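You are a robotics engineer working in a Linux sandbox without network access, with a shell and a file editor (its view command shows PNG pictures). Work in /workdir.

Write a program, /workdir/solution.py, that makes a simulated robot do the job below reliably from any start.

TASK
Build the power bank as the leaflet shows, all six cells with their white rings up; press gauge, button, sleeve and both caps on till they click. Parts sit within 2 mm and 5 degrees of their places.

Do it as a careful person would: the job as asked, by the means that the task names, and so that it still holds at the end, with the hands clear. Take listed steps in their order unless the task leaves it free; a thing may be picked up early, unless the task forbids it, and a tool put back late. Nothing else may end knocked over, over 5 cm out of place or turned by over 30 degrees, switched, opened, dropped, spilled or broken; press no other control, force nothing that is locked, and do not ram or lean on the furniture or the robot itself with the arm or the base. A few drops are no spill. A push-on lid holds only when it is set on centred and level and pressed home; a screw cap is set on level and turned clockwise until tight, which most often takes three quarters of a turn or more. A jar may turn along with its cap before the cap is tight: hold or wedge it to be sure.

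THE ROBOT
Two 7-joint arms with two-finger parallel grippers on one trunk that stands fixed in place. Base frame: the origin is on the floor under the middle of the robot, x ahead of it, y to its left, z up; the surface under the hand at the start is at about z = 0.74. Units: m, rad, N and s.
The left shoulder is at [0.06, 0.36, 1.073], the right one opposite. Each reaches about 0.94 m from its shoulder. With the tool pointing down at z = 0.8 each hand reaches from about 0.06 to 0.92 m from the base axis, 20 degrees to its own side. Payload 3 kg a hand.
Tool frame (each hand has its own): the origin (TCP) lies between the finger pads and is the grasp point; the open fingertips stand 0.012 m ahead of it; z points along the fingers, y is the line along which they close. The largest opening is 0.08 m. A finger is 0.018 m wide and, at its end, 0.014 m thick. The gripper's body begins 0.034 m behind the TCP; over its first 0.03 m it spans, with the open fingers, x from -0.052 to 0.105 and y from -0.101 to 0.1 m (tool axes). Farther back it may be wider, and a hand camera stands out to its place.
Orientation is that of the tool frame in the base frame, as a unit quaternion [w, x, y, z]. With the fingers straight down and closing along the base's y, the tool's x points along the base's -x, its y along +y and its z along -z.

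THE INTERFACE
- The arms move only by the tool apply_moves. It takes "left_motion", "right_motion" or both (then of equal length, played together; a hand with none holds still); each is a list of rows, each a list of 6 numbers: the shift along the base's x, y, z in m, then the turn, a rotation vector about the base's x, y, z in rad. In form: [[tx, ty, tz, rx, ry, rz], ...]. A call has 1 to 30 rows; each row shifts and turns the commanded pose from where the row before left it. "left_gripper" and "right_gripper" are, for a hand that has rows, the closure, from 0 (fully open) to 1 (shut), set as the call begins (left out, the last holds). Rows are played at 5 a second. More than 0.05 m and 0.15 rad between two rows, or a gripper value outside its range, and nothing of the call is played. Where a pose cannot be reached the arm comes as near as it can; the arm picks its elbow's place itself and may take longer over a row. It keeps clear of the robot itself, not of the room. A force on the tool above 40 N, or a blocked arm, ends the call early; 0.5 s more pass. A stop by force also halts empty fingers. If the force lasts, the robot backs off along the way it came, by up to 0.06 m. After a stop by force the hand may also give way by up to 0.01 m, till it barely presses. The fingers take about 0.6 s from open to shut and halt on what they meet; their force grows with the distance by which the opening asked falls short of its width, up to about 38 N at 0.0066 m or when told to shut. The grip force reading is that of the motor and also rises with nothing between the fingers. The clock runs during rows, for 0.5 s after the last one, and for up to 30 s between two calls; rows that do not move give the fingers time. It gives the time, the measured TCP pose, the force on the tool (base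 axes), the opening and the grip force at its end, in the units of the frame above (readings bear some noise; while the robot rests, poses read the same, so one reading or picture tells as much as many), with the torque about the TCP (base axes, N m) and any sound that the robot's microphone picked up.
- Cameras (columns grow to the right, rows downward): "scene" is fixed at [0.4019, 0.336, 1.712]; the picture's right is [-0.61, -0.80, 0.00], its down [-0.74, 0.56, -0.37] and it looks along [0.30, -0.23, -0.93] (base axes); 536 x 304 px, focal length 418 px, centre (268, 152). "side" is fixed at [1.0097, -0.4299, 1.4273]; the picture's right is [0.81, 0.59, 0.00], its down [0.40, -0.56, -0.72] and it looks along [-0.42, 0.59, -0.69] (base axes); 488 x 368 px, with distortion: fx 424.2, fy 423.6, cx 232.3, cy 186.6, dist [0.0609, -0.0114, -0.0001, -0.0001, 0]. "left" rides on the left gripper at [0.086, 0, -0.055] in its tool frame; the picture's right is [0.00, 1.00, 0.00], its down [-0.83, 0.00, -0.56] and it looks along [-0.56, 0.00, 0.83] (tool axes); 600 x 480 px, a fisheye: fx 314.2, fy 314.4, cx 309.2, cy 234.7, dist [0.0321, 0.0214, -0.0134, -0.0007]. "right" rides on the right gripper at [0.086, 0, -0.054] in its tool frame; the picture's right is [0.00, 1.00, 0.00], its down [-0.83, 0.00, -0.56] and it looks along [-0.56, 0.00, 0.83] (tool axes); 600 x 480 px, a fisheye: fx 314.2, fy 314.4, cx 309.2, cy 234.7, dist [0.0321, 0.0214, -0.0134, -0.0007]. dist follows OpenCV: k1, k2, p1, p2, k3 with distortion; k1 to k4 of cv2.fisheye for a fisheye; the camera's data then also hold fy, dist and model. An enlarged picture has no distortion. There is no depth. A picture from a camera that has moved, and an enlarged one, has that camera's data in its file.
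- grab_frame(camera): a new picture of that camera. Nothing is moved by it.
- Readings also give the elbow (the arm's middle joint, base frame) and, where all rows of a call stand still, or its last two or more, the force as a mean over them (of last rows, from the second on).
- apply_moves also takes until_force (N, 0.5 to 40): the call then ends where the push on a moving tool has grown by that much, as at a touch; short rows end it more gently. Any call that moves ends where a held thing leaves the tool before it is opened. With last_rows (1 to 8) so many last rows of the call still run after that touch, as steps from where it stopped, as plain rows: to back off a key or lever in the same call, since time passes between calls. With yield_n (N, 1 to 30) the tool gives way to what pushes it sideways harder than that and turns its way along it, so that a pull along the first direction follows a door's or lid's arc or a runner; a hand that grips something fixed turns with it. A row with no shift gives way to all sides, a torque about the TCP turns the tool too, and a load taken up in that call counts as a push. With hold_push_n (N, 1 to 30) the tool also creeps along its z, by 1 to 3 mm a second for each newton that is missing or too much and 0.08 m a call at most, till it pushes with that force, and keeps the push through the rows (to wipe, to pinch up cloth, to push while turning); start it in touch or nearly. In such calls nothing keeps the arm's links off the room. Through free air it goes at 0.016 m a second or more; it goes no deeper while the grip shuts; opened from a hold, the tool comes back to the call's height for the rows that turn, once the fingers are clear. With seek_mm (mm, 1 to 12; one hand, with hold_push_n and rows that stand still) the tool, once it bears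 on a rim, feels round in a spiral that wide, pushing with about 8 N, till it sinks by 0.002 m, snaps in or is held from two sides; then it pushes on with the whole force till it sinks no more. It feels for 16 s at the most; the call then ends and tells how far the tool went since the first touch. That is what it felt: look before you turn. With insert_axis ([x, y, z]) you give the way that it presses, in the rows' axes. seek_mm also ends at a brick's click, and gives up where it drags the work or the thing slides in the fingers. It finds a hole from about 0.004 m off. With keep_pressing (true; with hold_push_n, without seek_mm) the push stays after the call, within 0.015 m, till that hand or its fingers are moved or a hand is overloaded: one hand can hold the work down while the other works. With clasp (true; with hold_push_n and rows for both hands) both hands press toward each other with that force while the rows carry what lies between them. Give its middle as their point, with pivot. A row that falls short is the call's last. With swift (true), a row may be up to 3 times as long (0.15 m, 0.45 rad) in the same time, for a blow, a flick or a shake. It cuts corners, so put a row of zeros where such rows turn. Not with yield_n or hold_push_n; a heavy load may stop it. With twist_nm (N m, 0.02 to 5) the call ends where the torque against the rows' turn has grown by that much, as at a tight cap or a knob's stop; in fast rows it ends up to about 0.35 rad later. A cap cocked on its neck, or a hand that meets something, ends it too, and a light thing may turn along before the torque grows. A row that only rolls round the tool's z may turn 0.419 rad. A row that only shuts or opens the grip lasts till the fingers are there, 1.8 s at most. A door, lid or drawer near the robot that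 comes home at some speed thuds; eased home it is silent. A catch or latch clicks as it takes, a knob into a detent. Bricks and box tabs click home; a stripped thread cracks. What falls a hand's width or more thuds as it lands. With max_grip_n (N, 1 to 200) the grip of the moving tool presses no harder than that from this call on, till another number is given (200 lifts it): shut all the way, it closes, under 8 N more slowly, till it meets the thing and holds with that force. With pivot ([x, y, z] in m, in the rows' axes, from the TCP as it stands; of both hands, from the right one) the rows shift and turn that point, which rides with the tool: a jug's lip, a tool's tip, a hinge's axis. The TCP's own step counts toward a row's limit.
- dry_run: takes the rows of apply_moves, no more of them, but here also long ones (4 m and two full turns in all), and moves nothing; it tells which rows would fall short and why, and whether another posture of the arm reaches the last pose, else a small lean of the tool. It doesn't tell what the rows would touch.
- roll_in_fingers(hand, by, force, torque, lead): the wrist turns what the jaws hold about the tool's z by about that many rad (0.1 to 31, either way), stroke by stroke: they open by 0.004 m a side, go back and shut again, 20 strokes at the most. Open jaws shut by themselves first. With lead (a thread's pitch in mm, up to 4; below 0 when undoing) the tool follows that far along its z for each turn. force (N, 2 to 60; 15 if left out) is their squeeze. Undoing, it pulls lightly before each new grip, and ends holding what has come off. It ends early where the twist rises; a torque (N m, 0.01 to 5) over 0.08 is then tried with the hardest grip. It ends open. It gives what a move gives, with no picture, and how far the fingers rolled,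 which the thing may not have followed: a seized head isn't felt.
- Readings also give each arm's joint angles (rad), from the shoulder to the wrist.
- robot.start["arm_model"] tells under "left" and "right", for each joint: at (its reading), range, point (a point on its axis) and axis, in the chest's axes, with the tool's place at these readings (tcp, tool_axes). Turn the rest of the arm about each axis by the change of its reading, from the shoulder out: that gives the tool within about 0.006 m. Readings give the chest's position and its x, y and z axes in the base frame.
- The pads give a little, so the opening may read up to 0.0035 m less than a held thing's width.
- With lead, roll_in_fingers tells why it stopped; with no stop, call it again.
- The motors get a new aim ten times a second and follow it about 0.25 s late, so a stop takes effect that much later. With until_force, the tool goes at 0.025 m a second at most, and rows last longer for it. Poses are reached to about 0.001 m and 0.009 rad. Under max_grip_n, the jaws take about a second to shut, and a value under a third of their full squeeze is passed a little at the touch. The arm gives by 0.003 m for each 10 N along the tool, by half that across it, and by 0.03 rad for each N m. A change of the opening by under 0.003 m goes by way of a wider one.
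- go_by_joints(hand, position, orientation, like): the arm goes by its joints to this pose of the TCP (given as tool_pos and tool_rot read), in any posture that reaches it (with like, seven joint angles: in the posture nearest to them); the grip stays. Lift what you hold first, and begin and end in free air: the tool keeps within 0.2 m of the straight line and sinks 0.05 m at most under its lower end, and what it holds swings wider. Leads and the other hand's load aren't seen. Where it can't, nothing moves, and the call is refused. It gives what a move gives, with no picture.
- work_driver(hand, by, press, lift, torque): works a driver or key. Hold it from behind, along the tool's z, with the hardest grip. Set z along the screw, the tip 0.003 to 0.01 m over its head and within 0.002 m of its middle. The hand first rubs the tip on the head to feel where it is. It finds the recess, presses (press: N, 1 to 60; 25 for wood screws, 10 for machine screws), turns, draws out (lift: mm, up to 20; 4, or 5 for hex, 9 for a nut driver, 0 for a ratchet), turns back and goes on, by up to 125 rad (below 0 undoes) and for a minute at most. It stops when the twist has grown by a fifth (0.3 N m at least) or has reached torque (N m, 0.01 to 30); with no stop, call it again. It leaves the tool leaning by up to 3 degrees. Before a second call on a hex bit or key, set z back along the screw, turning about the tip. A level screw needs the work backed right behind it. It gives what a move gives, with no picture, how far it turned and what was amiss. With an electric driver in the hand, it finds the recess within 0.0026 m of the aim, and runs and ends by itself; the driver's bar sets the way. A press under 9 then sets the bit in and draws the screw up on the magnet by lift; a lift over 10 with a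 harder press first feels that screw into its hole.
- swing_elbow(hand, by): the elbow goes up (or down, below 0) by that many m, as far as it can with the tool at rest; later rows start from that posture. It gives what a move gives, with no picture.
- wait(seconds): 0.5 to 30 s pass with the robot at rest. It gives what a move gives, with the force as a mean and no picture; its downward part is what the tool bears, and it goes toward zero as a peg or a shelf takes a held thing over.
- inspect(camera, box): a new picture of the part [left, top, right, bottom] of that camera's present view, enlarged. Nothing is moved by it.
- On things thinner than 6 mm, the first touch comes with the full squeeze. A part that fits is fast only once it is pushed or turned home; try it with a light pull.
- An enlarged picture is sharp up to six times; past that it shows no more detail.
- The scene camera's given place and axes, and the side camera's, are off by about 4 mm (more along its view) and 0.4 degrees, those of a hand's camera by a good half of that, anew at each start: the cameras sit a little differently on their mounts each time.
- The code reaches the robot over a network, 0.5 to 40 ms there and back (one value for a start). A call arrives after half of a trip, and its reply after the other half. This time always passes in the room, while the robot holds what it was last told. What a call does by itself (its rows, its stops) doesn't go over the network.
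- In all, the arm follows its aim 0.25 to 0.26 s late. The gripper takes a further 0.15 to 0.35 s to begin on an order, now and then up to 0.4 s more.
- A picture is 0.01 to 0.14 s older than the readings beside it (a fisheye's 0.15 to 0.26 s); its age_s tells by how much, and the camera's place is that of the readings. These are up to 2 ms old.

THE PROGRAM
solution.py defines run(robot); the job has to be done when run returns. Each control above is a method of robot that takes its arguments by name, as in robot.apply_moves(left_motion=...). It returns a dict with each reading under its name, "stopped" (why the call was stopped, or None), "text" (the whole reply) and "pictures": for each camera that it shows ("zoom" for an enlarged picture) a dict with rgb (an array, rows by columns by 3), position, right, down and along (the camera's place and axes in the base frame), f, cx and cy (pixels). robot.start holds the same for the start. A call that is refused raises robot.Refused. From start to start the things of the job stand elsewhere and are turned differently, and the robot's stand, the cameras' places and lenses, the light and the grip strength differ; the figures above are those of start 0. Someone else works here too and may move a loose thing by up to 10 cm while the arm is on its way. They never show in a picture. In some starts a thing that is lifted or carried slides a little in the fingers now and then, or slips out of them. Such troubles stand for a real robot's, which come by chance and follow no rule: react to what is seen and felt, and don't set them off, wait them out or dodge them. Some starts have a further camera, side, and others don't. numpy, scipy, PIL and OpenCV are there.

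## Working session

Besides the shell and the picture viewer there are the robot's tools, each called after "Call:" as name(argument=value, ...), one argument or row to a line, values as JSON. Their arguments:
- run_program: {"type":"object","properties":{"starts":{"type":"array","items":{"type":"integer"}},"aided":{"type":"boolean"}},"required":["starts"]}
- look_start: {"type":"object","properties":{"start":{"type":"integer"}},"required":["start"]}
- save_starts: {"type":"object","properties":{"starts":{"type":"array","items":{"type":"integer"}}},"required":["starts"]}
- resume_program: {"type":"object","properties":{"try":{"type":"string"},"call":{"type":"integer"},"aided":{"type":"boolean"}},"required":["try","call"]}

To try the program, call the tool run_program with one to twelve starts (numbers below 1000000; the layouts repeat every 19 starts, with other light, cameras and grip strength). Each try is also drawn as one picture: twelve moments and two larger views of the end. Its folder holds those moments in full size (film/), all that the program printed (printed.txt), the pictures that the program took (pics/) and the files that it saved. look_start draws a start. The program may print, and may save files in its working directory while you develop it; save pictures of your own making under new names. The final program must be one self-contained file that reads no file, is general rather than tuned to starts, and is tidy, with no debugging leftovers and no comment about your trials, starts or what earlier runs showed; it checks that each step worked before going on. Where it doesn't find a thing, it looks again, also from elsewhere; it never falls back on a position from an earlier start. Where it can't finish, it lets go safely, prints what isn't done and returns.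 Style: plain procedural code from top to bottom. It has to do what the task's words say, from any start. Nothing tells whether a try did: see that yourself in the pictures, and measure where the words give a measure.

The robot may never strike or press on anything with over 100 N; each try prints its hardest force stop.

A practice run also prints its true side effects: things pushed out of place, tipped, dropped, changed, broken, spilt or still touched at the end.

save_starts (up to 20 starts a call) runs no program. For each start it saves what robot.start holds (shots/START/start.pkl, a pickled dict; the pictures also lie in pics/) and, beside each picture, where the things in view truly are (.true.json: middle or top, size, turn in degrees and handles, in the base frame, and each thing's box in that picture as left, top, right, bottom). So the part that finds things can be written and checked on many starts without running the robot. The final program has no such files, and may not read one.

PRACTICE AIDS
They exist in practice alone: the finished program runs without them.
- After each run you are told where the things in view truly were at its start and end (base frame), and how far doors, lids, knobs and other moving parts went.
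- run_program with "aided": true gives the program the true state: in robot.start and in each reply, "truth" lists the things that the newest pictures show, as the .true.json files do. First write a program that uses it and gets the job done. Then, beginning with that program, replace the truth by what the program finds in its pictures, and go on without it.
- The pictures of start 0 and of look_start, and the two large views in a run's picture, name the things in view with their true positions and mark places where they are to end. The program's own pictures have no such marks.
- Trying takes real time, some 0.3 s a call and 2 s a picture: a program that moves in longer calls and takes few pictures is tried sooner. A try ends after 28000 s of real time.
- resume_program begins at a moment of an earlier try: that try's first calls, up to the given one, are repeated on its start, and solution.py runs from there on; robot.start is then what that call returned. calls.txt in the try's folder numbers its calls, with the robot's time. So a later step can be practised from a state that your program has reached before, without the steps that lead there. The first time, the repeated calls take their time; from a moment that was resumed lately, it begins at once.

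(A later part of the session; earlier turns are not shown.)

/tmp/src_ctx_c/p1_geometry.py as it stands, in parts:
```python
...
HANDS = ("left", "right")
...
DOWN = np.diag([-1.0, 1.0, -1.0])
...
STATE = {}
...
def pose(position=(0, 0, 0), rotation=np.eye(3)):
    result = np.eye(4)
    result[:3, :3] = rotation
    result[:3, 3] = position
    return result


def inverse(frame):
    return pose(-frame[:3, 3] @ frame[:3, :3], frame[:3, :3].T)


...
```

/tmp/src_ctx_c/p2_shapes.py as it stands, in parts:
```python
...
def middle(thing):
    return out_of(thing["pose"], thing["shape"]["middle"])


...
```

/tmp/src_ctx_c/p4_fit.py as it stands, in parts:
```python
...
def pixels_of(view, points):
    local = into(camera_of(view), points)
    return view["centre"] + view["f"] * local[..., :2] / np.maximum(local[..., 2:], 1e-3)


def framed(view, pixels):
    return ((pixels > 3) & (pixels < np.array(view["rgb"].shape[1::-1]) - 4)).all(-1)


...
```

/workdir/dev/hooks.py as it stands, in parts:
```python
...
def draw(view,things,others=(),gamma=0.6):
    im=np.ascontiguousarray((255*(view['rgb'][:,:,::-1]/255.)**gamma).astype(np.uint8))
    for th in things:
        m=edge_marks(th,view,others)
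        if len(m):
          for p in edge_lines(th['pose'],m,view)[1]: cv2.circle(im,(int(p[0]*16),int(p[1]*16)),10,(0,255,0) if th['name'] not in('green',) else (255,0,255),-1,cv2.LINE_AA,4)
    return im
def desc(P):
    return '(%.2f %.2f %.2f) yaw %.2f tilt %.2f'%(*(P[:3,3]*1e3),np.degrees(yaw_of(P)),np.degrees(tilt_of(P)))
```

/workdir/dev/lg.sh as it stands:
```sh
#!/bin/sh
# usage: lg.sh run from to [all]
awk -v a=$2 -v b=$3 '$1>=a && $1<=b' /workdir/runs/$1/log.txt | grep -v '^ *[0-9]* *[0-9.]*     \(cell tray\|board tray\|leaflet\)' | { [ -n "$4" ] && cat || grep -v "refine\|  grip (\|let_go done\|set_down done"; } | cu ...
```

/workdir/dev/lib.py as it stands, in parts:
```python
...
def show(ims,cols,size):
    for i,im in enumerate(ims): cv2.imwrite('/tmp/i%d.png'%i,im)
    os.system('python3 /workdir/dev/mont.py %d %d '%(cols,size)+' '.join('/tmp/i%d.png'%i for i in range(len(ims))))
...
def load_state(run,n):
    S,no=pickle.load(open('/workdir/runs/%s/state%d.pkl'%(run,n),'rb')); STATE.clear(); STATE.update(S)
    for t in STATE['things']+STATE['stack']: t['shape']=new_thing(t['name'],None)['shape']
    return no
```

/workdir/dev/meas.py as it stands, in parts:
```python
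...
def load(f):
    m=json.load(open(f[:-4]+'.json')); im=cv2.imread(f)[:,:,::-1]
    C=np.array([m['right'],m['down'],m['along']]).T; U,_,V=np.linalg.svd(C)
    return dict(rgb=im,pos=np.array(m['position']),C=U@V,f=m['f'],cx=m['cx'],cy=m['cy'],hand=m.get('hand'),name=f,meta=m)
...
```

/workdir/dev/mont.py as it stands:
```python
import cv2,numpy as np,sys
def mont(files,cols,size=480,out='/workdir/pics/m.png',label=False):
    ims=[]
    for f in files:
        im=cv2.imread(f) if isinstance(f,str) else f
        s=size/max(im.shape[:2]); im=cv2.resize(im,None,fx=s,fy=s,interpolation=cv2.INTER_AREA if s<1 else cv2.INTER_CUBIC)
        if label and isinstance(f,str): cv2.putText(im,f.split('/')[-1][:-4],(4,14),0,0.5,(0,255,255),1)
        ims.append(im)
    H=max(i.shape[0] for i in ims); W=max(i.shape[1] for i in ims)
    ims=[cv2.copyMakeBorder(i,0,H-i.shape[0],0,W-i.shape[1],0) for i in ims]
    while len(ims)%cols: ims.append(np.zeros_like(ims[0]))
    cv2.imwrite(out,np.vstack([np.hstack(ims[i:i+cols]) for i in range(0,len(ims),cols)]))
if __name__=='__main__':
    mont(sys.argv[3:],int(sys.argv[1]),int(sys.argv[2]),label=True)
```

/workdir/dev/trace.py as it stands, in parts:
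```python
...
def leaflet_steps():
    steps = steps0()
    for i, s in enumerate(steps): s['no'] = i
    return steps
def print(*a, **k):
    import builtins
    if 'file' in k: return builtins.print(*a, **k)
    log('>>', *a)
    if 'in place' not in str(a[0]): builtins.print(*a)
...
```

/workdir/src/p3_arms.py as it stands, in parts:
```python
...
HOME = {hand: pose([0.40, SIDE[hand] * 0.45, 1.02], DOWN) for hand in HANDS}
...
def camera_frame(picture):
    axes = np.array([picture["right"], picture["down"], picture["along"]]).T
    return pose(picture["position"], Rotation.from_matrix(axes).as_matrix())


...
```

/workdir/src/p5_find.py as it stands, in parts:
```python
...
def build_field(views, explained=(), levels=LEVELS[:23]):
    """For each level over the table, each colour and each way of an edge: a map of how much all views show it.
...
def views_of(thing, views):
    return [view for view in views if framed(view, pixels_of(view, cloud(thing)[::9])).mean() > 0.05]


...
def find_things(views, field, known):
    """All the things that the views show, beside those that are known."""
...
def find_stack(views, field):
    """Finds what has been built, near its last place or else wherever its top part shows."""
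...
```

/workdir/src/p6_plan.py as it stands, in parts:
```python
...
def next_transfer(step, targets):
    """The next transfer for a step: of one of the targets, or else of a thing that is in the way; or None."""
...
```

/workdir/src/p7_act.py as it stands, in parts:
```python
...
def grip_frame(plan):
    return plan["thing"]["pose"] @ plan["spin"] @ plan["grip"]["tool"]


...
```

```bash
cd /workdir && cat dev/lib.py dev/trace.py dev/hooks.py dev/opt.py; ls runs/031_start78 | head -40; ls runs/031_start78/pics | wc -l; grep -E ">> |END|REFUSED" runs/031_start78/log.txt | head -60
```

```text
import os; os.environ["OPENBLAS_NUM_THREADS"]="1"
import glob,pickle,json,sys,time
for _f in sorted(glob.glob('/workdir/src/p*.py')): exec(compile(open(_f).read(),_f,'exec'))
exec(open('/workdir/dev/hooks.py').read())
sys.path.insert(0,'/workdir/dev'); from mont import mont
def load_survey(path):
    d=pickle.load(open(path,'rb'))
    STATE.update(shift={h:np.zeros(3) for h in HANDS},mount={h:d['mount'][h].copy() for h in HANDS},given_mount=d['mount'])
    return d
def load_view(f):
    m=json.load(open(f[:-4]+'.json')); T=pose(m['tp'],np.array(m['tR'])); C=camera_frame(m); h=m['hand']
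    if 'mount' not in STATE: STATE.update(shift={h:np.zeros(3) for h in HANDS},mount={},given_mount={})
    if h not in STATE['mount']: STATE['mount'][h]=STATE['given_mount'][h]=inverse(T)@C
    return dict(rgb=np.ascontiguousarray(cv2.imread(f)[:,:,::-1]),f=m['f'],centre=np.array([m['cx'],m['cy']]),hand=h,gap=m['gap'],tool=C@inverse(STATE['given_mount'][h]))
def load_pkl(f):
    d=pickle.load(open(f,'rb')); STATE.update(mount=d["mount"],given_mount=d["given"],white={h:np.array([.1,.02,-.12]) for h in HANDS})
    return d['view'],[new_thing(n,P) for n,P in d['poses']]
def show(ims,cols,size):
    for i,im in enumerate(ims): cv2.imwrite('/tmp/i%d.png'%i,im)
    os.system('python3 /workdir/dev/mont.py %d %d '%(cols,size)+' '.join('/tmp/i%d.png'%i for i in range(len(ims))))
def survey_of(s):
    f=(glob.glob('/workdir/runs/018_start%d/survey.pkl'%(s+19))+glob.glob('/workdir/runs/016_start%d/survey.pkl'%s))[0]
    d=pickle.load(open(f,'rb')); STATE.update(mount={h:d['mount'][h].copy() for h in HANDS},given_mount=d.get("given",d["mount"]),white={},mistakes=[])
    return [v for v in d['V'] if not v.get('cal')],d['truth']
def load_state(run,n):
    S,no=pickle.load(open('/workdir/runs/%s/state%d.pkl'%(run,n),'rb')); STATE.clear(); STATE.update(S)
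    for t in STATE['things']+STATE['stack']: t['shape']=new_thing(t['name'],None)['shape']
    return no


import sys, os, traceback
TR = dict(n=0, truth=[], views=[], depth=0, quiet=0, pics=0, t=0.0, t0=time.time(), lim=99, real=3300)
def log(*a):
    with open('log.txt', 'a') as f: print('%4d %6.1f' % (TR['n'], TR['t']), '  ' * TR['depth'] + ' '.join(str(x) for x in a), file=f)
def caller():
    f = sys._getframe(2); names = []
    while f and len(names) < 4:
        n = f.f_code.co_name
        if n not in ('f', 'w', 'send', 'play', '<listcomp>', 'run', 'run0', 'build', '<module>', 'do_step') and f.f_globals is globals(): names.append(n)
        f = f.f_back
    return '<'.join(names)
class Spy:
    def __init__(s, r): s.r = r; s.start = r.start; s.Refused = r.Refused
    def __getattr__(s, n):
        def f(**k):
            try: r = getattr(s.r, n)(**k)
            except s.Refused as e:
                log('REFUSED', n, str(e)[:200]); raise
            TR['n'] += 1; TR['t'] = r.get('time', TR['t'])
            if r.get('truth'): TR['truth'] = r['truth']
            if n == 'dry_run':
                if 'fall short' in r['text']: log('DRY', r['text'].split('\n')[0][:260])
            elif n != 'inspect':
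                h = k.get('hand') or ('left' if 'left_motion' in k else 'right'); w, x, y, z = r[h + '_tool_rot']
                T = pose(r[h + '_tool_pos'], Rotation.from_quat([x, y, z, w]).as_matrix()) @ pose(rotation=DOWN)
                extra = [l for l in r['text'].split('\n') if not l.startswith(('stops so far', 'left_', 'right_', 'time', 'chest', 'truth', 'left joints', 'right joints')) and l.strip()]
                with open('moves.txt', 'a') as o:
                    print('%4d %6.1f' % (TR['n'], TR['t']), h[0], caller(), len(k.get(h + '_motion', [])), desc(T), 'F', np.array(r[h + '_contact_force']), 'gap %.1f/%.0f' % (r[h + '_finger_gap'] * 1e3, r[h + '_finger_force']), 'q%.1f' % np.abs(np.array(r[h + '_joint angles'])[[0, 2, 4]]).max(), ' | '.join(extra)[:160], file=o)
                if n == 'apply_moves':
                    with open('aims.txt', 'a') as o: print(TR['n'], int(h == 'left'), len(k[h + '_motion']), int('until_force' in k), int(bool(r['stopped'])), *np.round(np.r_[STATE['aim'][h][:3, 3], np.sum(k[h + '_motion'], 0)[:3], r[h + '_tool_pos']] * 1e3, 2), *np.round(r[h + '_contact_force'], 1), file=o)
                for l in extra:
                    if 'heard' in l: log('##', l)
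            return r
        return f
def near_truth(th):
    c = [w for w in true_things(TR['truth']) if w['name'] == th['name']]
    if not c: return ''
    w = min(c, key=lambda w: norm(middle(w) - middle(th)))
    return 'err %s yaw %.1f T%d' % (np.round((middle(th) - middle(w)) * 1e3, 1), np.degrees(wrapped(2 * (yaw_of(th['pose']) - yaw_of(w['pose']))) / 2), w['tilt'])
def dump_views(tag, things):
    for v in TR['views']:
        TR['pics'] += 1; name = 'v/%04d_%s' % (v['call'], tag.replace(' ', ''))
        cv2.imwrite(name + '.jpg', draw(v, v.get('drawn', things), ()) if 'img' not in v else v['img'], [cv2.IMWRITE_JPEG_QUALITY, 85])
        if KEEP: pickle.dump(dict(view={k: x for k, x in v.items() if k in ('rgb', 'f', 'centre', 'hand', 'gap', 'tool')}, mount=STATE['mount'], given=STATE['given_mount'], white=STATE['white'], poses=[(t['name'], t['pose']) for t in STATE['things']], before=v['before'], truth=v['truth']), open(name + '.pkl', 'wb'))
    TR['views'] = []
KEEP = True
def wrap(name, after=None, quiet=False):
    g = globals()[name]
    def w(*a, **k):
        TR['quiet'] += quiet; TR['depth'] += 1; c0 = time.process_time(); r = None
        try:
            r = g(*a, **k); return r
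        except Trouble as e:
            log('TROUBLE in', name, e); raise
        finally:
            TR['quiet'] -= quiet; TR['depth'] -= 1
            try:
                if after: after(r, time.process_time() - c0, *a, **k)
            except Exception: log(traceback.format_exc())
    globals()[name] = w
def a_shoot(r, dt, *a):
    if r is None: return
    r['call'] = TR['n']
    if not TR['quiet'] or TR.get('survey'):
        r['before'] = [(t['name'], t['pose']) for t in STATE['things']]; r['truth'] = TR['truth']; (TR['survey'] if TR['quiet'] else TR['views']).append(r)
def a_refine(r, dt, group, views, radii, others=(), slack=LOOSE, *a, **k):
    if TR['quiet'] or r is None: return
    nm = [n for n in ('LOOSE', 'NEAR', 'LEVEL', 'STEADY', 'ASKEW', 'IN_GRIP', 'SLID') if n in globals() and globals()[n] is slack]
    log('refine', '+'.join(t['name'] for t in group)[:30], [v.get('call') for v in views], nm[0] if nm else '', 's=%.2f n=%.0f' % (r, group[0].get('marks', 0)), desc(group[0]['pose']))
    if group[0]['name'] != 'fingers':
        for v in views:
            v.setdefault('last', {}).update({t['name'] + (str(np.round(t['pose'][:2, 3] * 50)) if t['name'] == 'cell' else ''): dict(t) for t in group})
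def a_plan(r, dt, step, targets):
    if not r: log('NO PLAN', step['name'], '%.1fs' % dt)
    else: log('PLAN', step['name'], ':', r['thing']['name'], r['hand'], 'seat' if 'seat' in r else 'stage', 'cost %.1f' % r['cost'], 'from', desc(r['thing']['pose']), 'to', desc(r['goal']), 'w %.0f' % (r['grip']['width'] * 1e3), 'm', r['margin'], 'tool', desc(grip_frame(r) @ pose(rotation=DOWN)), '%.1fs' % dt)
def flush(tag, things):
    for v in TR['views']: v['drawn'] = things
    dump_views(tag, things)
def a_thing(tag):
    def f(r, dt, *a):
        th = ([x['thing'] for x in a if isinstance(x, dict) and 'thing' in x] + [x for x in a if isinstance(x, dict) and 'shape' in x])[0]
        log(tag.upper(), th['name'], desc(th['pose']), near_truth(th), 'flat' if th.get('flat') else '', '' if r is None or tag == 'aim' else r, '%.1fs' % dt)
        for v in TR['views']: v['drawn'] = list(v.get('last', {}).values())
        dump_views(tag + '_' + th['name'], [])
    return f
def a_grip(r, dt, *a, **k):
    h = STATE['held']
    if h: log('grip', desc(h['grip'] @ pose(rotation=DOWN)))
def a_survey(r, dt):
    log('SURVEY %.0fs' % dt, len(STATE['things']))
    for t in STATE['things']: log('   ', t['name'], desc(t['pose']), '%.2f' % t.get('score', 0))
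    pickle.dump(dict(V=[{k: x for k, x in v.items() if k in ('rgb', 'f', 'centre', 'hand', 'gap', 'tool')} for v in TR['survey'][1:]], mount=STATE['mount'], given=STATE['given_mount'], truth=[t for v in TR['survey'][1:] for t in v['truth']], stack=[(t['name'], t['pose']) for t in STATE['stack']]), open('survey%d.pkl' % TR['n'], 'wb')) if KEEP and STATE['surveys'] > 1 else 0
    TR['survey'] = [0]
TR['survey'] = [0]
wrap('shoot', a_shoot); wrap('refine', a_refine); wrap('next_transfer', a_plan, True); wrap('survey', a_survey, True); wrap('check_grip', a_grip)
wrap('choose_pose', lambda r, dt, th, *a: log('choose', th['name'], desc(th['pose'])) if not TR['quiet'] else 0, True)
for _n in ('examine', 'take', 'aim', 'sits_right', 'insert'): wrap(_n, a_thing(_n))
for _n in ('feel_in', 'press_home', 'square_up', 'let_go', 'set_down', 'clear_hands', 'unwind', 'examine_anyhow', 'free_hand', 'grip_sleeve', 'level_top_cap'):
    wrap(_n, lambda r, dt, *a, _n=_n: log(_n, 'done', r if r is not None else ''))
def light(x):
    if isinstance(x, dict):
        for k in ('pyramid', 'flat', 'last', 'drawn'):
            if 'rgb' in x: x.pop(k, 0)
    return x
do_step0 = do_step
def do_step(step):
    if step.get('no', 0) >= TR['lim'] or time.time() - TR['t0'] > TR['real']: raise KeyboardInterrupt
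    for t in STATE['things']:
        for v in t.get('views', []): light(v)
    S = {k: v for k, v in STATE.items() if k not in ('robot', 'reply', 'tried', 'lens')}
    shapes = [(t, t.pop('shape')) for t in {id(t): t for t in STATE['things'] + STATE['stack']}.values()]
    try: pickle.dump((S, step['no']), open('state%d.pkl' % TR['n'], 'wb'))
    finally:
        for t, s in shapes: t['shape'] = s
    log('==== STEP', step['no'], step['name'], 'real %.0f' % (time.time() - TR['t0']))
    return do_step0(step)
steps0 = leaflet_steps
def leaflet_steps():
    steps = steps0()
    for i, s in enumerate(steps): s['no'] = i
    return steps
def print(*a, **k):
    import builtins
    if 'file' in k: return builtins.print(*a, **k)
    log('>>', *a)
    if 'in place' not in str(a[0]): builtins.print(*a)
run0 = run
def run(robot):
    os.makedirs('v', exist_ok=True); robot = Spy(robot)
    try: run0(robot)
    except KeyboardInterrupt: print('limit')
    except Exception:
        log(traceback.format_exc()); raise
    finally: log('END real %.0f' % (time.time() - TR['t0']))


import pickle, time
np.set_printoptions(suppress=True, precision=2, linewidth=200)
NAMES={'case foot':'foot','green contact board':'green','grey cell spacer':'grey','red cell spacer':'red','round cell':'cell','yellow contact board':'yellow','blue power board':'blue','charge gauge':'gauge','orange button':'button','case sleeve':'sleeve','top cap':'top cap'}
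def true_things(truth):
    out=[]
    for t in truth:
        name=NAMES.get(t['name'],'dust cap' if 'dust' in t['name'] else None)
        if name is None: continue
        th=new_thing(name,pose((0,0,0),yawed(np.radians(t['yaw'])))); th['pose'][:3,3]=np.array(t['centre'])-th['shape']['middle']; th['tilt']=t['tilt']; out.append(th)
    return out
def draw(view,things,others=(),gamma=0.6):
    im=np.ascontiguousarray((255*(view['rgb'][:,:,::-1]/255.)**gamma).astype(np.uint8))
    for th in things:
        m=edge_marks(th,view,others)
        if len(m):
          for p in edge_lines(th['pose'],m,view)[1]: cv2.circle(im,(int(p[0]*16),int(p[1]*16)),10,(0,255,0) if th['name'] not in('green',) else (255,0,255),-1,cv2.LINE_AA,4)
    return im
def desc(P):
    return '(%.2f %.2f %.2f) yaw %.2f tilt %.2f'%(*(P[:3,3]*1e3),np.degrees(yaw_of(P)),np.degrees(tilt_of(P)))
TR['lim']=99; KEEP=False; TR['real']=9000
aims.txt
calls.txt
film
film.png
log.txt
moves.txt
pics
printed.txt
solution.py
state103.pkl
state129.pkl
state167.pkl
state224.pkl
state266.pkl
state305.pkl
state347.pkl
state389.pkl
state428.pkl
state45.pkl
v
440
  62  101.2 >> Trouble with the foot: the foot is not between the fingers.
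 129  208.1 >> The foot is in place.
 167  255.5 >> The green is in place.
 182  277.3 >> Trouble with the grey: the grey is not between the fingers.
 226  358.9 >> Trouble with the grey: there is no way to take the grey.
 266  404.4 >> Trouble with the grey: the grey was not found.
 307  510.3 >> Trouble with the grey: there is no way to take the grey.
 349  590.2 >> Trouble with the grey: there is no way to take the grey.
 389  637.0 >> Trouble with the grey: the grey was not found.
 428  708.3 >> Trouble with the grey: the grey was not found.
 428  708.3 >> Not done: grey, cell, cell, cell, cell, cell, cell, red, yellow, blue, gauge, button, sleeve, top cap, dust cap.
 428  708.3 END real 1565
```

```bash
cd /workdir && sed -n '/^def feel_in/,/^def press_home/p' src/p7_act.py | tail -16; cat src/p3*; ls runs/031_start78/pics | awk -F_ '{print $1,$2}' | grep -v json | tr '\n' ' ' | cut -c1-3000; W=150 dev/lg.sh 031_start78 168 226 | head -60
```

```text
        if STATE["snaps"] > snaps or left < step["sunk"]:
            for each in STATE["stack"] if attempt == 3 else []:
                each["pose"] = shifted(each["pose"], (tool(hand) - seated)[:3, 3] * [0.7, 0.7, 0])
            return True
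        belief *= 1 - 0.8 * np.exp(-0.5 * (norm(spots - (tool(hand) - seated)[:2, 3]) / (0.35 * MM)) ** 2)
    move(hand, [[shifted(tool(hand), (step["clear"] + 7 * MM - left) * UP)]], 5 * MM)
    return False


def over_part(hand, goal, tips, yaws):
    """The tool pose nearest to the present one with the fingertips at that height (mm) over a part's seat."""
    frames = [goal @ upright_grip(0, 0, tips, yaw, 0)["tool"] for yaw in yaws]
    return max(frames, key=lambda frame: frame[:3, 0] @ tool(hand)[:3, 0] + 3 * (strain(hand, frame) < 1))


def press_home(hand, thing, goal, force, taps=0):
# ---------------------------------------------------------------- the arms

SHOULDER = {"left": np.array([0.06, 0.36, 1.073]), "right": np.array([0.06, -0.36, 1.073])}
SIDE = {"left": 1.0, "right": -1.0}
HOME = {hand: pose([0.40, SIDE[hand] * 0.45, 1.02], DOWN) for hand in HANDS}
UPPER_ARM, FOREARM, WRIST_OFFSET, WRIST_RADIUS = 0.3266, 0.3928, 0.088, 0.06
EASY_POSTURE = [0.0, -0.57, -0.2, 2.75, -0.15, 0.95, -0.15]
STILL = [0.0] * 6


def other(hand):
    return "right" if hand == "left" else "left"


def reading(hand, name):
    return np.array(STATE["reply"][f"{hand}_{name}"])


def tool(hand):
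    w, x, y, z = reading(hand, "tool_rot")
    return pose(reading(hand, "tool_pos"), Rotation.from_quat([x, y, z, w]).as_matrix())


def arm_shape(hand, frames):
    """For tool poses: the place of the flange, that of the wrist, and the direction of the forearm."""
    along = frames[..., :3, 2]
    wrist = flange = frames[..., :3, 3] - 0.207 * along
    for _ in range(5):
        span = wrist - SHOULDER[hand]
        distance, out = norm(span), unit(span)
        cosine = (FOREARM ** 2 + distance ** 2 - UPPER_ARM ** 2) / (2 * FOREARM * distance)
        dip = (np.arccos(np.clip(cosine, -1, 1)) + 0.2116)[..., None]
        forearm = out * np.cos(dip) - unit(UP - out * out[..., 2:]) * np.sin(dip)
        wrist = flange - WRIST_OFFSET * unit(forearm - along * np.sum(forearm * along, -1, keepdims=True))
    return flange, wrist, forearm


def strain(hand, frames):
    """How hard tool poses are for an arm: under 1 where it is at ease, infinite where they are out of its reach."""
    flange, wrist, forearm = arm_shape(hand, frames)
    along, ahead, across = frames[..., :3, 2], -frames[..., :3, 0], flange - wrist
    roll = wrapped(0.785 - SIDE[hand] * np.arctan2(np.sum(np.cross(across, ahead) * along, -1), np.sum(across * ahead, -1)))
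    distance, bend = norm(wrist - SHOULDER[hand]), np.sum(forearm * along, -1)
    effort = 1.5 * (np.abs(roll) > 2.62) + (bend > 0.97) + (distance > 0.714) + 15 * np.maximum(distance - 0.66, 0)
    return np.where((distance < 0.719) & (distance > 0.3), effort, np.inf)


def wrist_points(hand, frames):
    """For tool poses: where the middles of the wrist and of the forearm's end may be, whichever way the wrist bends."""
    flange, wrist, forearm = arm_shape(hand, frames)
    along, out = frames[..., :3, 2], unit((flange - SHOULDER[hand]) * [1, 1, 0])
    across = out - (along - UP) * np.sum(out * along, -1, keepdims=True) / (1 - along[..., 2:])
    return np.stack([flange, wrist, wrist - 0.1 * forearm, flange - WRIST_OFFSET * across], -2)


def tool_angles(hand, frame):
    """The tool's lean from straight down, and its yaw counted the way the last joint has to turn."""
    lean = swing(-UP, frame[:3, 2])
    level = turn(-lean) @ frame[:3, :3] @ DOWN
    out = frame[:3, 3] - SHOULDER[hand]
    middle = np.arctan2(out[1], out[0]) - SIDE[hand] * 0.785
    return lean, middle + wrapped(np.arctan2(level[1, 0], level[0, 0]) - middle)


def between(hand, start, goal, stride=0.04, twist=0.14):
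    """Tool poses that lead from one pose to another, the last one included."""
    (lean0, yaw0), (lean1, yaw1) = tool_angles(hand, start), tool_angles(hand, goal)
    shift = goal[:3, 3] - start[:3, 3]
    count = int(np.ceil(max(norm(shift) / stride, (abs(yaw1 - yaw0) + norm(lean1 - lean0)) / twist, 1)))
    return [pose(start[:3, 3] + part * shift,
                 turn(lean0 + part * (lean1 - lean0)) @ yawed(yaw0 + part * (yaw1 - yaw0)) @ DOWN)
            for part in np.arange(1, count + 1) / count]


def rows_through(start, frames):
    rows = []
    for frame in frames:
        rows.append(np.r_[frame[:3, 3] - start[:3, 3], rotvec(frame[:3, :3] @ start[:3, :3].T)])
        start = frame
    return rows


def note(reply):
    """Keeps the readings of a reply, and counts how often joints have snapped together and popped apart."""
    sounds = " ".join(line for line in reply["text"].splitlines() if "heard" in line)
    STATE["snaps"] += sounds.count("snap")
    STATE["pops"] += sounds.count("pop")
    STATE["popped"] |= "pop" in sounds
    if "left_tool_pos" in reply:
        STATE["reply"] = reply
    return reply


def reaches(hand, goals):
    """Whether the arm can go through these poses from where it is."""
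    frames = [STATE["aim"][hand]]
    for goal in goals:
        frames += between(hand, frames[-1], goal, 0.2, 0.7)
    rows = [row.tolist() for row in rows_through(frames[0], frames[1:])][:30]
    return "fall short" not in STATE["robot"].dry_run(**{f"{hand}_motion": rows})["text"]


def send(hand, rows, opening=None, **options):
    """Plays rows, and keeps track of the pose that the arm was last told to take and of what it holds."""
    if opening is not None:
        options[f"{hand}_gripper"] = float(np.clip(1 - opening / 0.08, 0, 1))
    options[f"{hand}_motion"] = [[float(value) for value in row] for row in rows]
    reply = note(STATE["robot"].apply_moves(**options))
    now, aims = tool(hand), [STATE["aim"][hand]]
    for row in np.repeat(np.array(rows) / 10, 10, 0):
        aims.append(pose(aims[-1][:3, 3] + row[:3], turn(row[3:]) @ aims[-1][:3, :3]))
    aim = min(aims[::-1], key=lambda each: norm(each[:3, 3] - now[:3, 3])) if reply["stopped"] else aims[-1]
    shift, twist = now[:3, 3] - aim[:3, 3], rotvec(now[:3, :3] @ aim[:3, :3].T)
    weight = 1.0 if norm(shift) > 2.5 * MM or norm(twist) > 0.03 else 0.25
    if not reply["stopped"] and norm(reading(hand, "contact_force")) > 6:
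        weight = 0.0
    STATE["aim"][hand] = pose(aim[:3, 3] + weight * shift, turn(weight * twist) @ aim[:3, :3])
    held = STATE["held"]
    if held and held["hand"] == hand:
        held["thing"]["pose"] = now @ held["grip"]
        if reading(hand, "finger_gap") < max(held["width"] - 6 * MM, held["width"] / 4):
            STATE.update(held=None, unsure=True)
            raise Trouble(f"the {held['thing']['name']} is not between the fingers")
    return reply["stopped"]


def play(hand, rows, opening=None, **options):
    """Plays any number of rows, up to a stop, and tells what stopped them."""
    for first in range(0, len(rows), 30):
        stopped = send(hand, rows[first:first + 30], opening if first == 0 else None, **options)
        if stopped:
            return stopped
    return None


def is_at(hand, goal, distance=3 * MM, angle=0.03):
    miss = inverse(goal) @ tool(hand)
    return norm(miss[:3, 3]) < distance and norm(rotvec(miss[:3, :3])) < angle


def move(hand, legs, stride=0.04, opening=None, **options):
    """Goes through the legs, each a list of poses, with a pause after each, and checks that the tool got to the end."""
    for _ in range(3):
        rows, frames = [], [STATE["aim"][hand]]
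        for leg in legs:
            frames = frames[-1:]
            for goal in leg:
                frames += between(hand, frames[-1], goal, stride)
            rows += rows_through(frames[0], frames[1:]) + [STILL]
        stopped = play(hand, rows + [STILL], opening, **options)
        if stopped:
            STATE["unsure"] = True
            raise Trouble(f"the {hand} arm was stopped: {stopped}")
        if is_at(hand, frames[-1]):
            return
        if not is_at(hand, frames[-1], 0.03, 0.2):
            break
        legs, opening = [frames[-1:]], None
    raise Trouble(f"the {hand} arm fell short")


def settle(hand, goal, across, height):
    """Brings the tool within these distances of a pose close by, in small steps."""
    for _ in range(14):
        now = tool(hand)
        shift, twist = goal[:3, 3] - now[:3, 3], rotvec(goal[:3, :3] @ now[:3, :3].T)
        if np.abs(shift[:2]).max() < across and abs(shift[2]) < height and abs(twist[2]) < across / 0.04:
            break
        send(hand, [0.6 * np.r_[shift, twist], STILL])


def lower(hand, depth, force, stride=0.8 * MM):
    """Goes down by that much at the most, till the push has grown by that force; tells whether it has."""
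    count = int(np.ceil(max(depth, 0.1 * MM) / stride))
    return bool(play(hand, [[0, 0, -max(depth, 0) / count, 0, 0, 0]] * count + [STILL] * 2, until_force=force))


def bear_down(hand, limit, floor=0.0):
    """Pushes down in small steps, giving way sideways, till a snap, that force or that height of the tool."""
    snaps = STATE["snaps"]
    for _ in range(30):
        force = reading(hand, "contact_force")
        if STATE["snaps"] > snaps or force[2] > limit or tool(hand)[2, 3] < floor:
            return
        send(hand, [[*(0.1 * MM * force[:2]), -0.6 * MM, 0, 0, 0], STILL])


def winding(hand):
    """How far the arm has wound itself round about its upper arm or its forearm."""
    return np.abs(reading(hand, "joint angles")[[0, 2, 4]]).max()


def unwind(hand):
    """Brings an arm to its waiting place in an easy posture."""
    note(STATE["robot"].go_by_joints(hand=hand, position=HOME[hand][:3, 3].tolist(), orientation=[0, 0, 1, 0],
                                     like=EASY_POSTURE))
    STATE["aim"][hand] = tool(hand)


# ---------------------------------------------------------------- the cameras

def camera_frame(picture):
    axes = np.array([picture["right"], picture["down"], picture["along"]]).T
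    return pose(picture["position"], Rotation.from_matrix(axes).as_matrix())


def lens_pixels(hand, frame, points):
    """Where points lie in the whole picture of a hand camera with the tool at that pose."""
    lens = STATE["lens"][hand]
    local = into(frame @ STATE["mount"][hand], points)
    radius = np.maximum(norm(local[:, :2]), 1e-9)
    angle = np.arctan2(radius, local[:, 2])
    if lens.get("model") == "fisheye":
        spread = angle * (1 + sum(k * angle ** (2 * i + 2) for i, k in enumerate(lens["dist"])))
    else:
        spread = np.tan(np.minimum(angle, 1.4))
    return [lens["cx"], lens["cy"]] + lens["f"] * local[:, :2] * (spread / radius)[:, None]


def shoot(hand, points):
    """An enlarged picture of the region of these points."""
    pixels = lens_pixels(hand, tool(hand), points)
    size = STATE["lens"][hand]["rgb"].shape[1::-1]
    low, high = pixels.min(0), pixels.max(0)
    grow = np.maximum(100 - (high - low), 0) / 2
    low, high = np.maximum(low - grow, 0), np.minimum(high + grow, size)
    if (high - low).min() < 30:
        raise Trouble(f"the {hand} camera doesn't see the place")
    box = [int(value) for value in np.r_[low, high]]
    picture = note(STATE["robot"].inspect(camera=hand, box=box))["pictures"]["zoom"]
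    return {"rgb": picture["rgb"], "f": picture["f"], "centre": np.array([picture["cx"], picture["cy"]]),
            "hand": hand, "gap": float(reading(hand, "finger_gap")),
            "tool": camera_frame(picture) @ inverse(STATE["given_mount"][hand])}


def look(hand, things, margin=6 * MM):
    return shoot(hand, np.vstack([corners(thing) + margin * unit(corners(thing) - middle(thing)) for thing in things]))


def begin(robot):
    STATE.clear()
    STATE.update(robot=robot, reply=robot.start, aim={}, lens={}, mount={}, given_mount={}, white={}, snaps=0, pops=0,
                 popped=False, surveys=0, things=[], stack=[], held=None, hand="left", unsure=True, mistakes=[], failures=[], strays=set())
    for hand in HANDS:
        picture = robot.start["pictures"].get(hand) or robot.grab_frame(camera=hand)["pictures"][hand]
        STATE["aim"][hand] = tool(hand)
        STATE["lens"][hand] = picture
        STATE["mount"][hand] = STATE["given_mount"][hand] = inverse(tool(hand)) @ camera_frame(picture)


000 left.png 000 right.png 000 scene.png 000 side.png 002 zoom.png 003 zoom.png 006 zoom.png 007 zoom.png 009 zoom.png 010 zoom.png 013 zoom.png 014 zoom.png 016 zoom.png 017 zoom.png 023 zoom.png 024 zoom.png 026 zoom.png 027 zoom.png 029 zoom.png 030 zoom.png 033 zoom.png 034 zoom.png 036 zoom.png 037 zoom.png 039 zoom.png 040 zoom.png 043 zoom.png 044 zoom.png 046 zoom.png 047 zoom.png 049 zoom.png 050 zoom.png 058 zoom.png 062 zoom.png 071 zoom.png 080 zoom.png 081 zoom.png 084 zoom.png 085 zoom.png 087 zoom.png 088 zoom.png 092 zoom.png 093 zoom.png 095 zoom.png 096 zoom.png 099 zoom.png 100 zoom.png 102 zoom.png 103 zoom.png 105 zoom.png 106 zoom.png 109 zoom.png 110 zoom.png 112 zoom.png 113 zoom.png 115 zoom.png 116 zoom.png 118 zoom.png 119 zoom.png 126 zoom.png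 130 zoom.png 137 zoom.png 141 zoom.png 150 zoom.png 155 zoom.png 159 zoom.png 170 zoom.png 171 zoom.png 176 zoom.png 189 zoom.png 192 zoom.png 196 zoom.png 200 zoom.png 214 zoom.png 215 zoom.png 217 zoom.png 218 zoom.png 220 zoom.png 221 zoom.png 226 zoom.png 227 zoom.png 229 zoom.png 230 zoom.png 232 zoom.png 233 zoom.png 235 zoom.png 236 zoom.png 238 zoom.png 239 zoom.png 241 zoom.png 242 zoom.png 244 zoom.png 245 zoom.png 248 zoom.png 249 zoom.png 251 zoom.png 252 zoom.png 256 zoom.png 260 zoom.png 261 zoom.png 263 zoom.png 264 zoom.png 266 zoom.png 267 zoom.png 271 zoom.png 272 zoom.png 274 zoom.png 275 zoom.png 277 zoom.png 278 zoom.png 280 zoom.png 281 zoom.png 283 zoom.png 284 zoom.png 286 zoom.png 287 zoom.png 289 zoom.png 290 zoom.png 293 zoom.png 294 zoom.png 296 zoom.png 297 zoom.png 301 zoom.png 302 zoom.png 304 zoom.png 305 zoom.png 307 zoom.png 308 zoom.png 312 zoom.png 313 zoom.png 315 zoom.png 316 zoom.png 318 zoom.png 319 zoom.png 321 zoom.png 322 zoom.png 325 zoom.png 326 zoom.png 328 zoom.png 329 zoom.png 331 zoom.png 332 zoom.png 334 zoom.png 335 zoom.png 337 zoom.png 338 zoom.png 342 zoom.png 346 zoom.png 347 zoom.png 349 zoom.png 350 zoom.png 352 zoom.png 353 zoom.png 356 zoom.png 357 zoom.png 359 zoom.png 360 zoom.png 363 zoom.png 364 zoom.png 366 zoom.png 367 zoom.png 369 zoom.png 370 zoom.png 372 zoom.png 373 zoom.png 375 zoom.png 376 zoom.png 378 zoom.png 379 zoom.png 381 zoom.png 382 zoom.png 386 zoom.png 389 zoom.png 390 zoom.png 392 zoom.png 393 zoom.png 395 zoom.png 396 zoom.png 400 zoom.png 401 zoom.png 403 zoom.png 404 zoom.png 406 zoom.png 407 zoom.png 410 zoom.png 411 zoom.png 413 zoom.png 414 zoom.png 416 zoom.png 417 zoom.png 419 zoom.png 420 zoom.png 422 zoom.png 423 zoom.png 425 zoom.png 426 zoom.png 431 zoom.png 432 zoom.png 434 zoom.png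 435 zoom.png 437 zoom.png 438 zoom.png 441 zoom.png 442 zoom.png 444 zoom.png 445 zoom.png 447 zoom.png 448 zoom.png 450 zoom.png 451 zoom.png 453 zoom.png 454 zoom.png 456 zoom.png 457 zoom.png 459 zoom.png 460 zoom.png 462 zoom.png 463 zoom.png 466 zoom.png 467 zoom.png 
 171  260.6 EXAMINE grey (785.55 332.06 745.00) yaw 90.28 tilt 0.00 err [ 0.5  0.1 -0.2] yaw 0.3 T0 flat  0.2s
 171  260.6 PLAN grey : grey left seat cost -0.1 from (785.55 332.06 745.00) yaw 90.28 tilt 0.00 to (633.45 -98.89 749.92) yaw -15.02 tilt 0.06 w 44 m
 180  270.4 TAKE grey (785.73 331.88 756.76) yaw 90.46 tilt 0.23 err [ 0.7 -0.1 -0.4] yaw 0.5 T0 flat  0.5s
 182  277.3     TROUBLE in aim the grey is not between the fingers
 182  277.3   AIM grey (635.75 -100.67 818.36) yaw -4.30 tilt 0.15 err [-4.2 -5.7 63.2] yaw -0.3 T0 flat  0.2s
 182  277.3   TROUBLE in insert the grey is not between the fingers
 182  277.3 INSERT grey (635.75 -100.67 818.36) yaw -4.30 tilt 0.15 err [-4.2 -5.7 63.2] yaw -0.3 T0 flat  0.2s
 182  277.3 >> Trouble with the grey: the grey is not between the fingers.
 185  284.1 clear_hands done 
 196  298.7   unwind done 
 224  324.4 SURVEY 50s 20
 224  324.4     foot (632.91 -97.56 745.03) yaw 164.18 tilt 0.06 0.65
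 224  324.4     green (632.39 -97.95 748.14) yaw -15.95 tilt 0.05 0.63
 224  324.4     sleeve (735.41 -15.36 745.00) yaw 144.69 tilt 0.00 0.66
 224  324.4     cell (693.46 125.96 740.00) yaw -10.45 tilt 0.00 0.80
 224  324.4     cell (795.92 493.34 740.00) yaw 27.12 tilt 0.00 0.72
 224  324.4     cell (653.81 333.80 745.00) yaw -12.76 tilt 0.00 0.65
 224  324.4     cell (847.61 287.60 746.19) yaw 91.34 tilt 40.05 0.58
 224  324.4     cell (617.81 475.28 740.00) yaw 13.74 tilt 0.00 0.55
 224  324.4     cell (583.90 222.10 745.00) yaw -24.00 tilt 0.00 0.50
 224  324.4     red (770.41 420.58 745.00) yaw 43.76 tilt 0.00 0.68
 224  324.4     blue (716.55 229.03 746.91) yaw -1.03 tilt 0.16 0.52
 224  324.4     yellow (636.54 45.16 753.99) yaw 90.31 tilt 0.00 0.78
 224  324.4     button (567.52 -17.14 741.90) yaw -11.77 tilt 7.58 0.69
 224  324.4     grey (889.30 29.15 728.71) yaw 90.68 tilt 44.55 0.15
 224  324.4     top cap (704.24 -200.72 741.02) yaw -78.56 tilt 0.52 0.54
 224  324.4     gauge (836.42 -107.18 747.43) yaw -9.23 tilt 4.64 0.46
 224  324.4     dust cap (610.02 138.32 745.55) yaw 80.98 tilt 21.03 0.34
 224  324.4 ==== STEP 2 grey real 783
 224  324.4 NO PLAN grey 5.0s
 226  358.9   EXAMINE grey (886.11 34.48 731.71) yaw 89.45 tilt 42.95 err [250.1 129.5 -25. ] yaw -86.6 T0   0.1s
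 226  358.9 examine_anyhow done 
 226  358.9 NO PLAN grey 0.8s
 226  358.9 >> Trouble with the grey: there is no way to take the grey.
```

```bash
cd /workdir && cat > dev/n1.py <<'E'
exec(open('/workdir/dev/lib.py').read())
load_state('031_start78',224)
STATE.update(strays={'grey'},popped=False)
nums=[214,215,217,218,220,221,226,227,229,230,232,233,235,236,238,239,241,242,244,245,248,249,251,252]
views=[]
for i,n in enumerate(nums):
    f='/workdir/runs/031_start78/pics/%03d_zoom.png'%n
    m=json.load(open(f[:-4]+'.json')); h='right' if i<6 else 'left'
    views.append(dict(rgb=np.ascontiguousarray(cv2.imread(f)[:,:,::-1]),f=m['f'],centre=np.array([m['cx'],m['cy']]),hand=h,gap=0.08,tool=camera_frame(m)@inverse(STATE['given_mount'][h])))
    print(n,h,np.round(views[-1]['tool'][:3,3],3))
t=time.process_time()
field=build_field(views); find_stack(views,field)
things=find_things(views,field,STATE['stack'])
print(time.process_time()-t)
for t in things: print(t['name'],desc(t['pose']),np.round(middle(t)*1e3,1),'%.2f'%t.get('score',0))
g=[t for t in things if t['name']=='grey']
vs=views_of(STATE['stack'][0],views)
ims=[]
for v in vs:
    im=draw(v,g+STATE['stack'][:1]); p=pixels_of(v,middle(STATE['stack'][0])[None])[0].astype(int)
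    if framed(v,p[None])[0]: ims.append(im[max(p[1]-130,0):p[1]+130,max(p[0]-130,0):p[0]+130])
show(ims,4,380)
STATE['things']=things
steps=leaflet_steps()
STATE['aim']={h:HOME[h] for h in HANDS}
t=time.process_time(); plan=next_transfer(steps[2],g); print(time.process_time()-t)
if plan: print(plan['thing']['name'],plan['hand'],'seat' in plan,plan['cost'],plan['grip']['width'],plan['margin'],desc(grip_frame(plan)@pose(rotation=DOWN)))
E
python3 dev/n1.py
```

```text
214 right [ 0.75 -0.13  1.  ]
215 right [ 0.75 -0.13  1.  ]
217 right [ 0.67 -0.15  1.  ]
218 right [ 0.67 -0.15  1.  ]
220 right [ 0.76 -0.17  1.  ]
221 right [ 0.76 -0.17  1.  ]
226 left [0.76 0.1  1.  ]
227 left [0.76 0.1  1.  ]
229 left [0.76 0.34 1.  ]
230 left [0.76 0.34 1.  ]
232 left [0.76 0.59 1.  ]
233 left [0.76 0.59 1.  ]
235 left [0.67 0.57 1.  ]
236 left [0.67 0.57 1.  ]
238 left [0.67 0.33 1.  ]
239 left [0.67 0.33 1.  ]
241 left [0.67 0.09 1.  ]
242 left [0.67 0.09 1.  ]
244 left [0.76 0.08 1.  ]
245 left [0.76 0.08 1.  ]
248 left [0.76 0.32 1.  ]
249 left [0.76 0.32 1.  ]
251 left [0.76 0.56 1.  ]
252 left [0.76 0.56 1.  ]
52.08492552
foot (632.87 -97.61 745.03) yaw 164.18 tilt 0.06 [632.9 -97.6 750. ] 0.65
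green (632.36 -98.00 748.14) yaw -15.96 tilt 0.05 [632.4 -98.  749.1] 0.63
cell tray (710.67 330.02 740.00) yaw 0.29 tilt 0.00 [710.7 330.  749. ] 0.39
board tray (710.55 -30.10 740.00) yaw -0.10 tilt 0.01 [710.6 -30.1 747.5] 0.51
leaflet (957.10 148.38 868.58) yaw -89.87 tilt 58.99 [955.4 148.4 869.6] 0.34
sleeve (735.42 -15.37 745.01) yaw 144.67 tilt 0.00 [735.4 -15.4 785. ] 0.69
cell (693.49 125.97 740.00) yaw 14.45 tilt 0.00 [693.5 126.  772.4] 0.79
cell (795.91 493.35 740.00) yaw 29.58 tilt 0.00 [795.9 493.3 772.4] 0.79
cell (653.78 333.86 745.00) yaw -2.52 tilt 0.00 [653.8 333.9 777.4] 0.62
cell (893.06 288.34 793.47) yaw -102.17 tilt 139.03 [871.8 288.3 769. ] 0.60
cell (617.81 475.29 740.00) yaw 0.73 tilt 0.00 [617.8 475.3 772.5] 0.53
cell (583.81 221.96 745.00) yaw 59.35 tilt 0.00 [583.8 222.  777.4] 0.52
red (770.41 420.57 745.00) yaw 43.79 tilt 0.00 [770.4 420.6 752.6] 0.65
blue (716.54 229.03 746.90) yaw -1.04 tilt 0.11 [716.5 229.  753.2] 0.61
yellow (636.54 45.16 753.99) yaw 90.33 tilt 0.00 [636.5  45.2 754.6] 0.78
button (567.54 -17.16 741.91) yaw -8.45 tilt 7.66 [567.7 -16.5 747.2] 0.63
grey (639.93 -94.98 756.56) yaw 176.27 tilt 0.10 [639.9 -95.  762.4] 0.59
top cap (704.03 -200.75 741.05) yaw -78.69 tilt 0.20 [ 704.  -200.8  745. ] 0.56
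gauge (836.60 -106.62 747.22) yaw 170.04 tilt 1.11 [ 836.7 -106.6  752.2] 0.44
dust cap (613.11 138.47 740.00) yaw 80.22 tilt 0.00 [613.1 138.5 748.6] 0.36
0.11295940600000165
grey left True -0.09521657785986525 0.044 0.006 (639.90 -94.96 775.56) yaw -93.73 tilt 0.10
```

```bash
cd /workdir && nproc && (for s in 0 5; do timeout 280 python3 dev/mock.py $s 2>&1 | tail -4 & done; wait)
```

```text
2
The sleeve is in place.
The top cap is in place.
The dust cap is in place.
0 left 0 402 793.9999999999999 47.960968029
Trouble with the yellow: there is no way to take the yellow.
Trouble with the yellow: there is no way to take the yellow.
Trouble with the yellow: there is no way to take the yellow.
5 left 7 219 415.90000000000003 78.570478034
```

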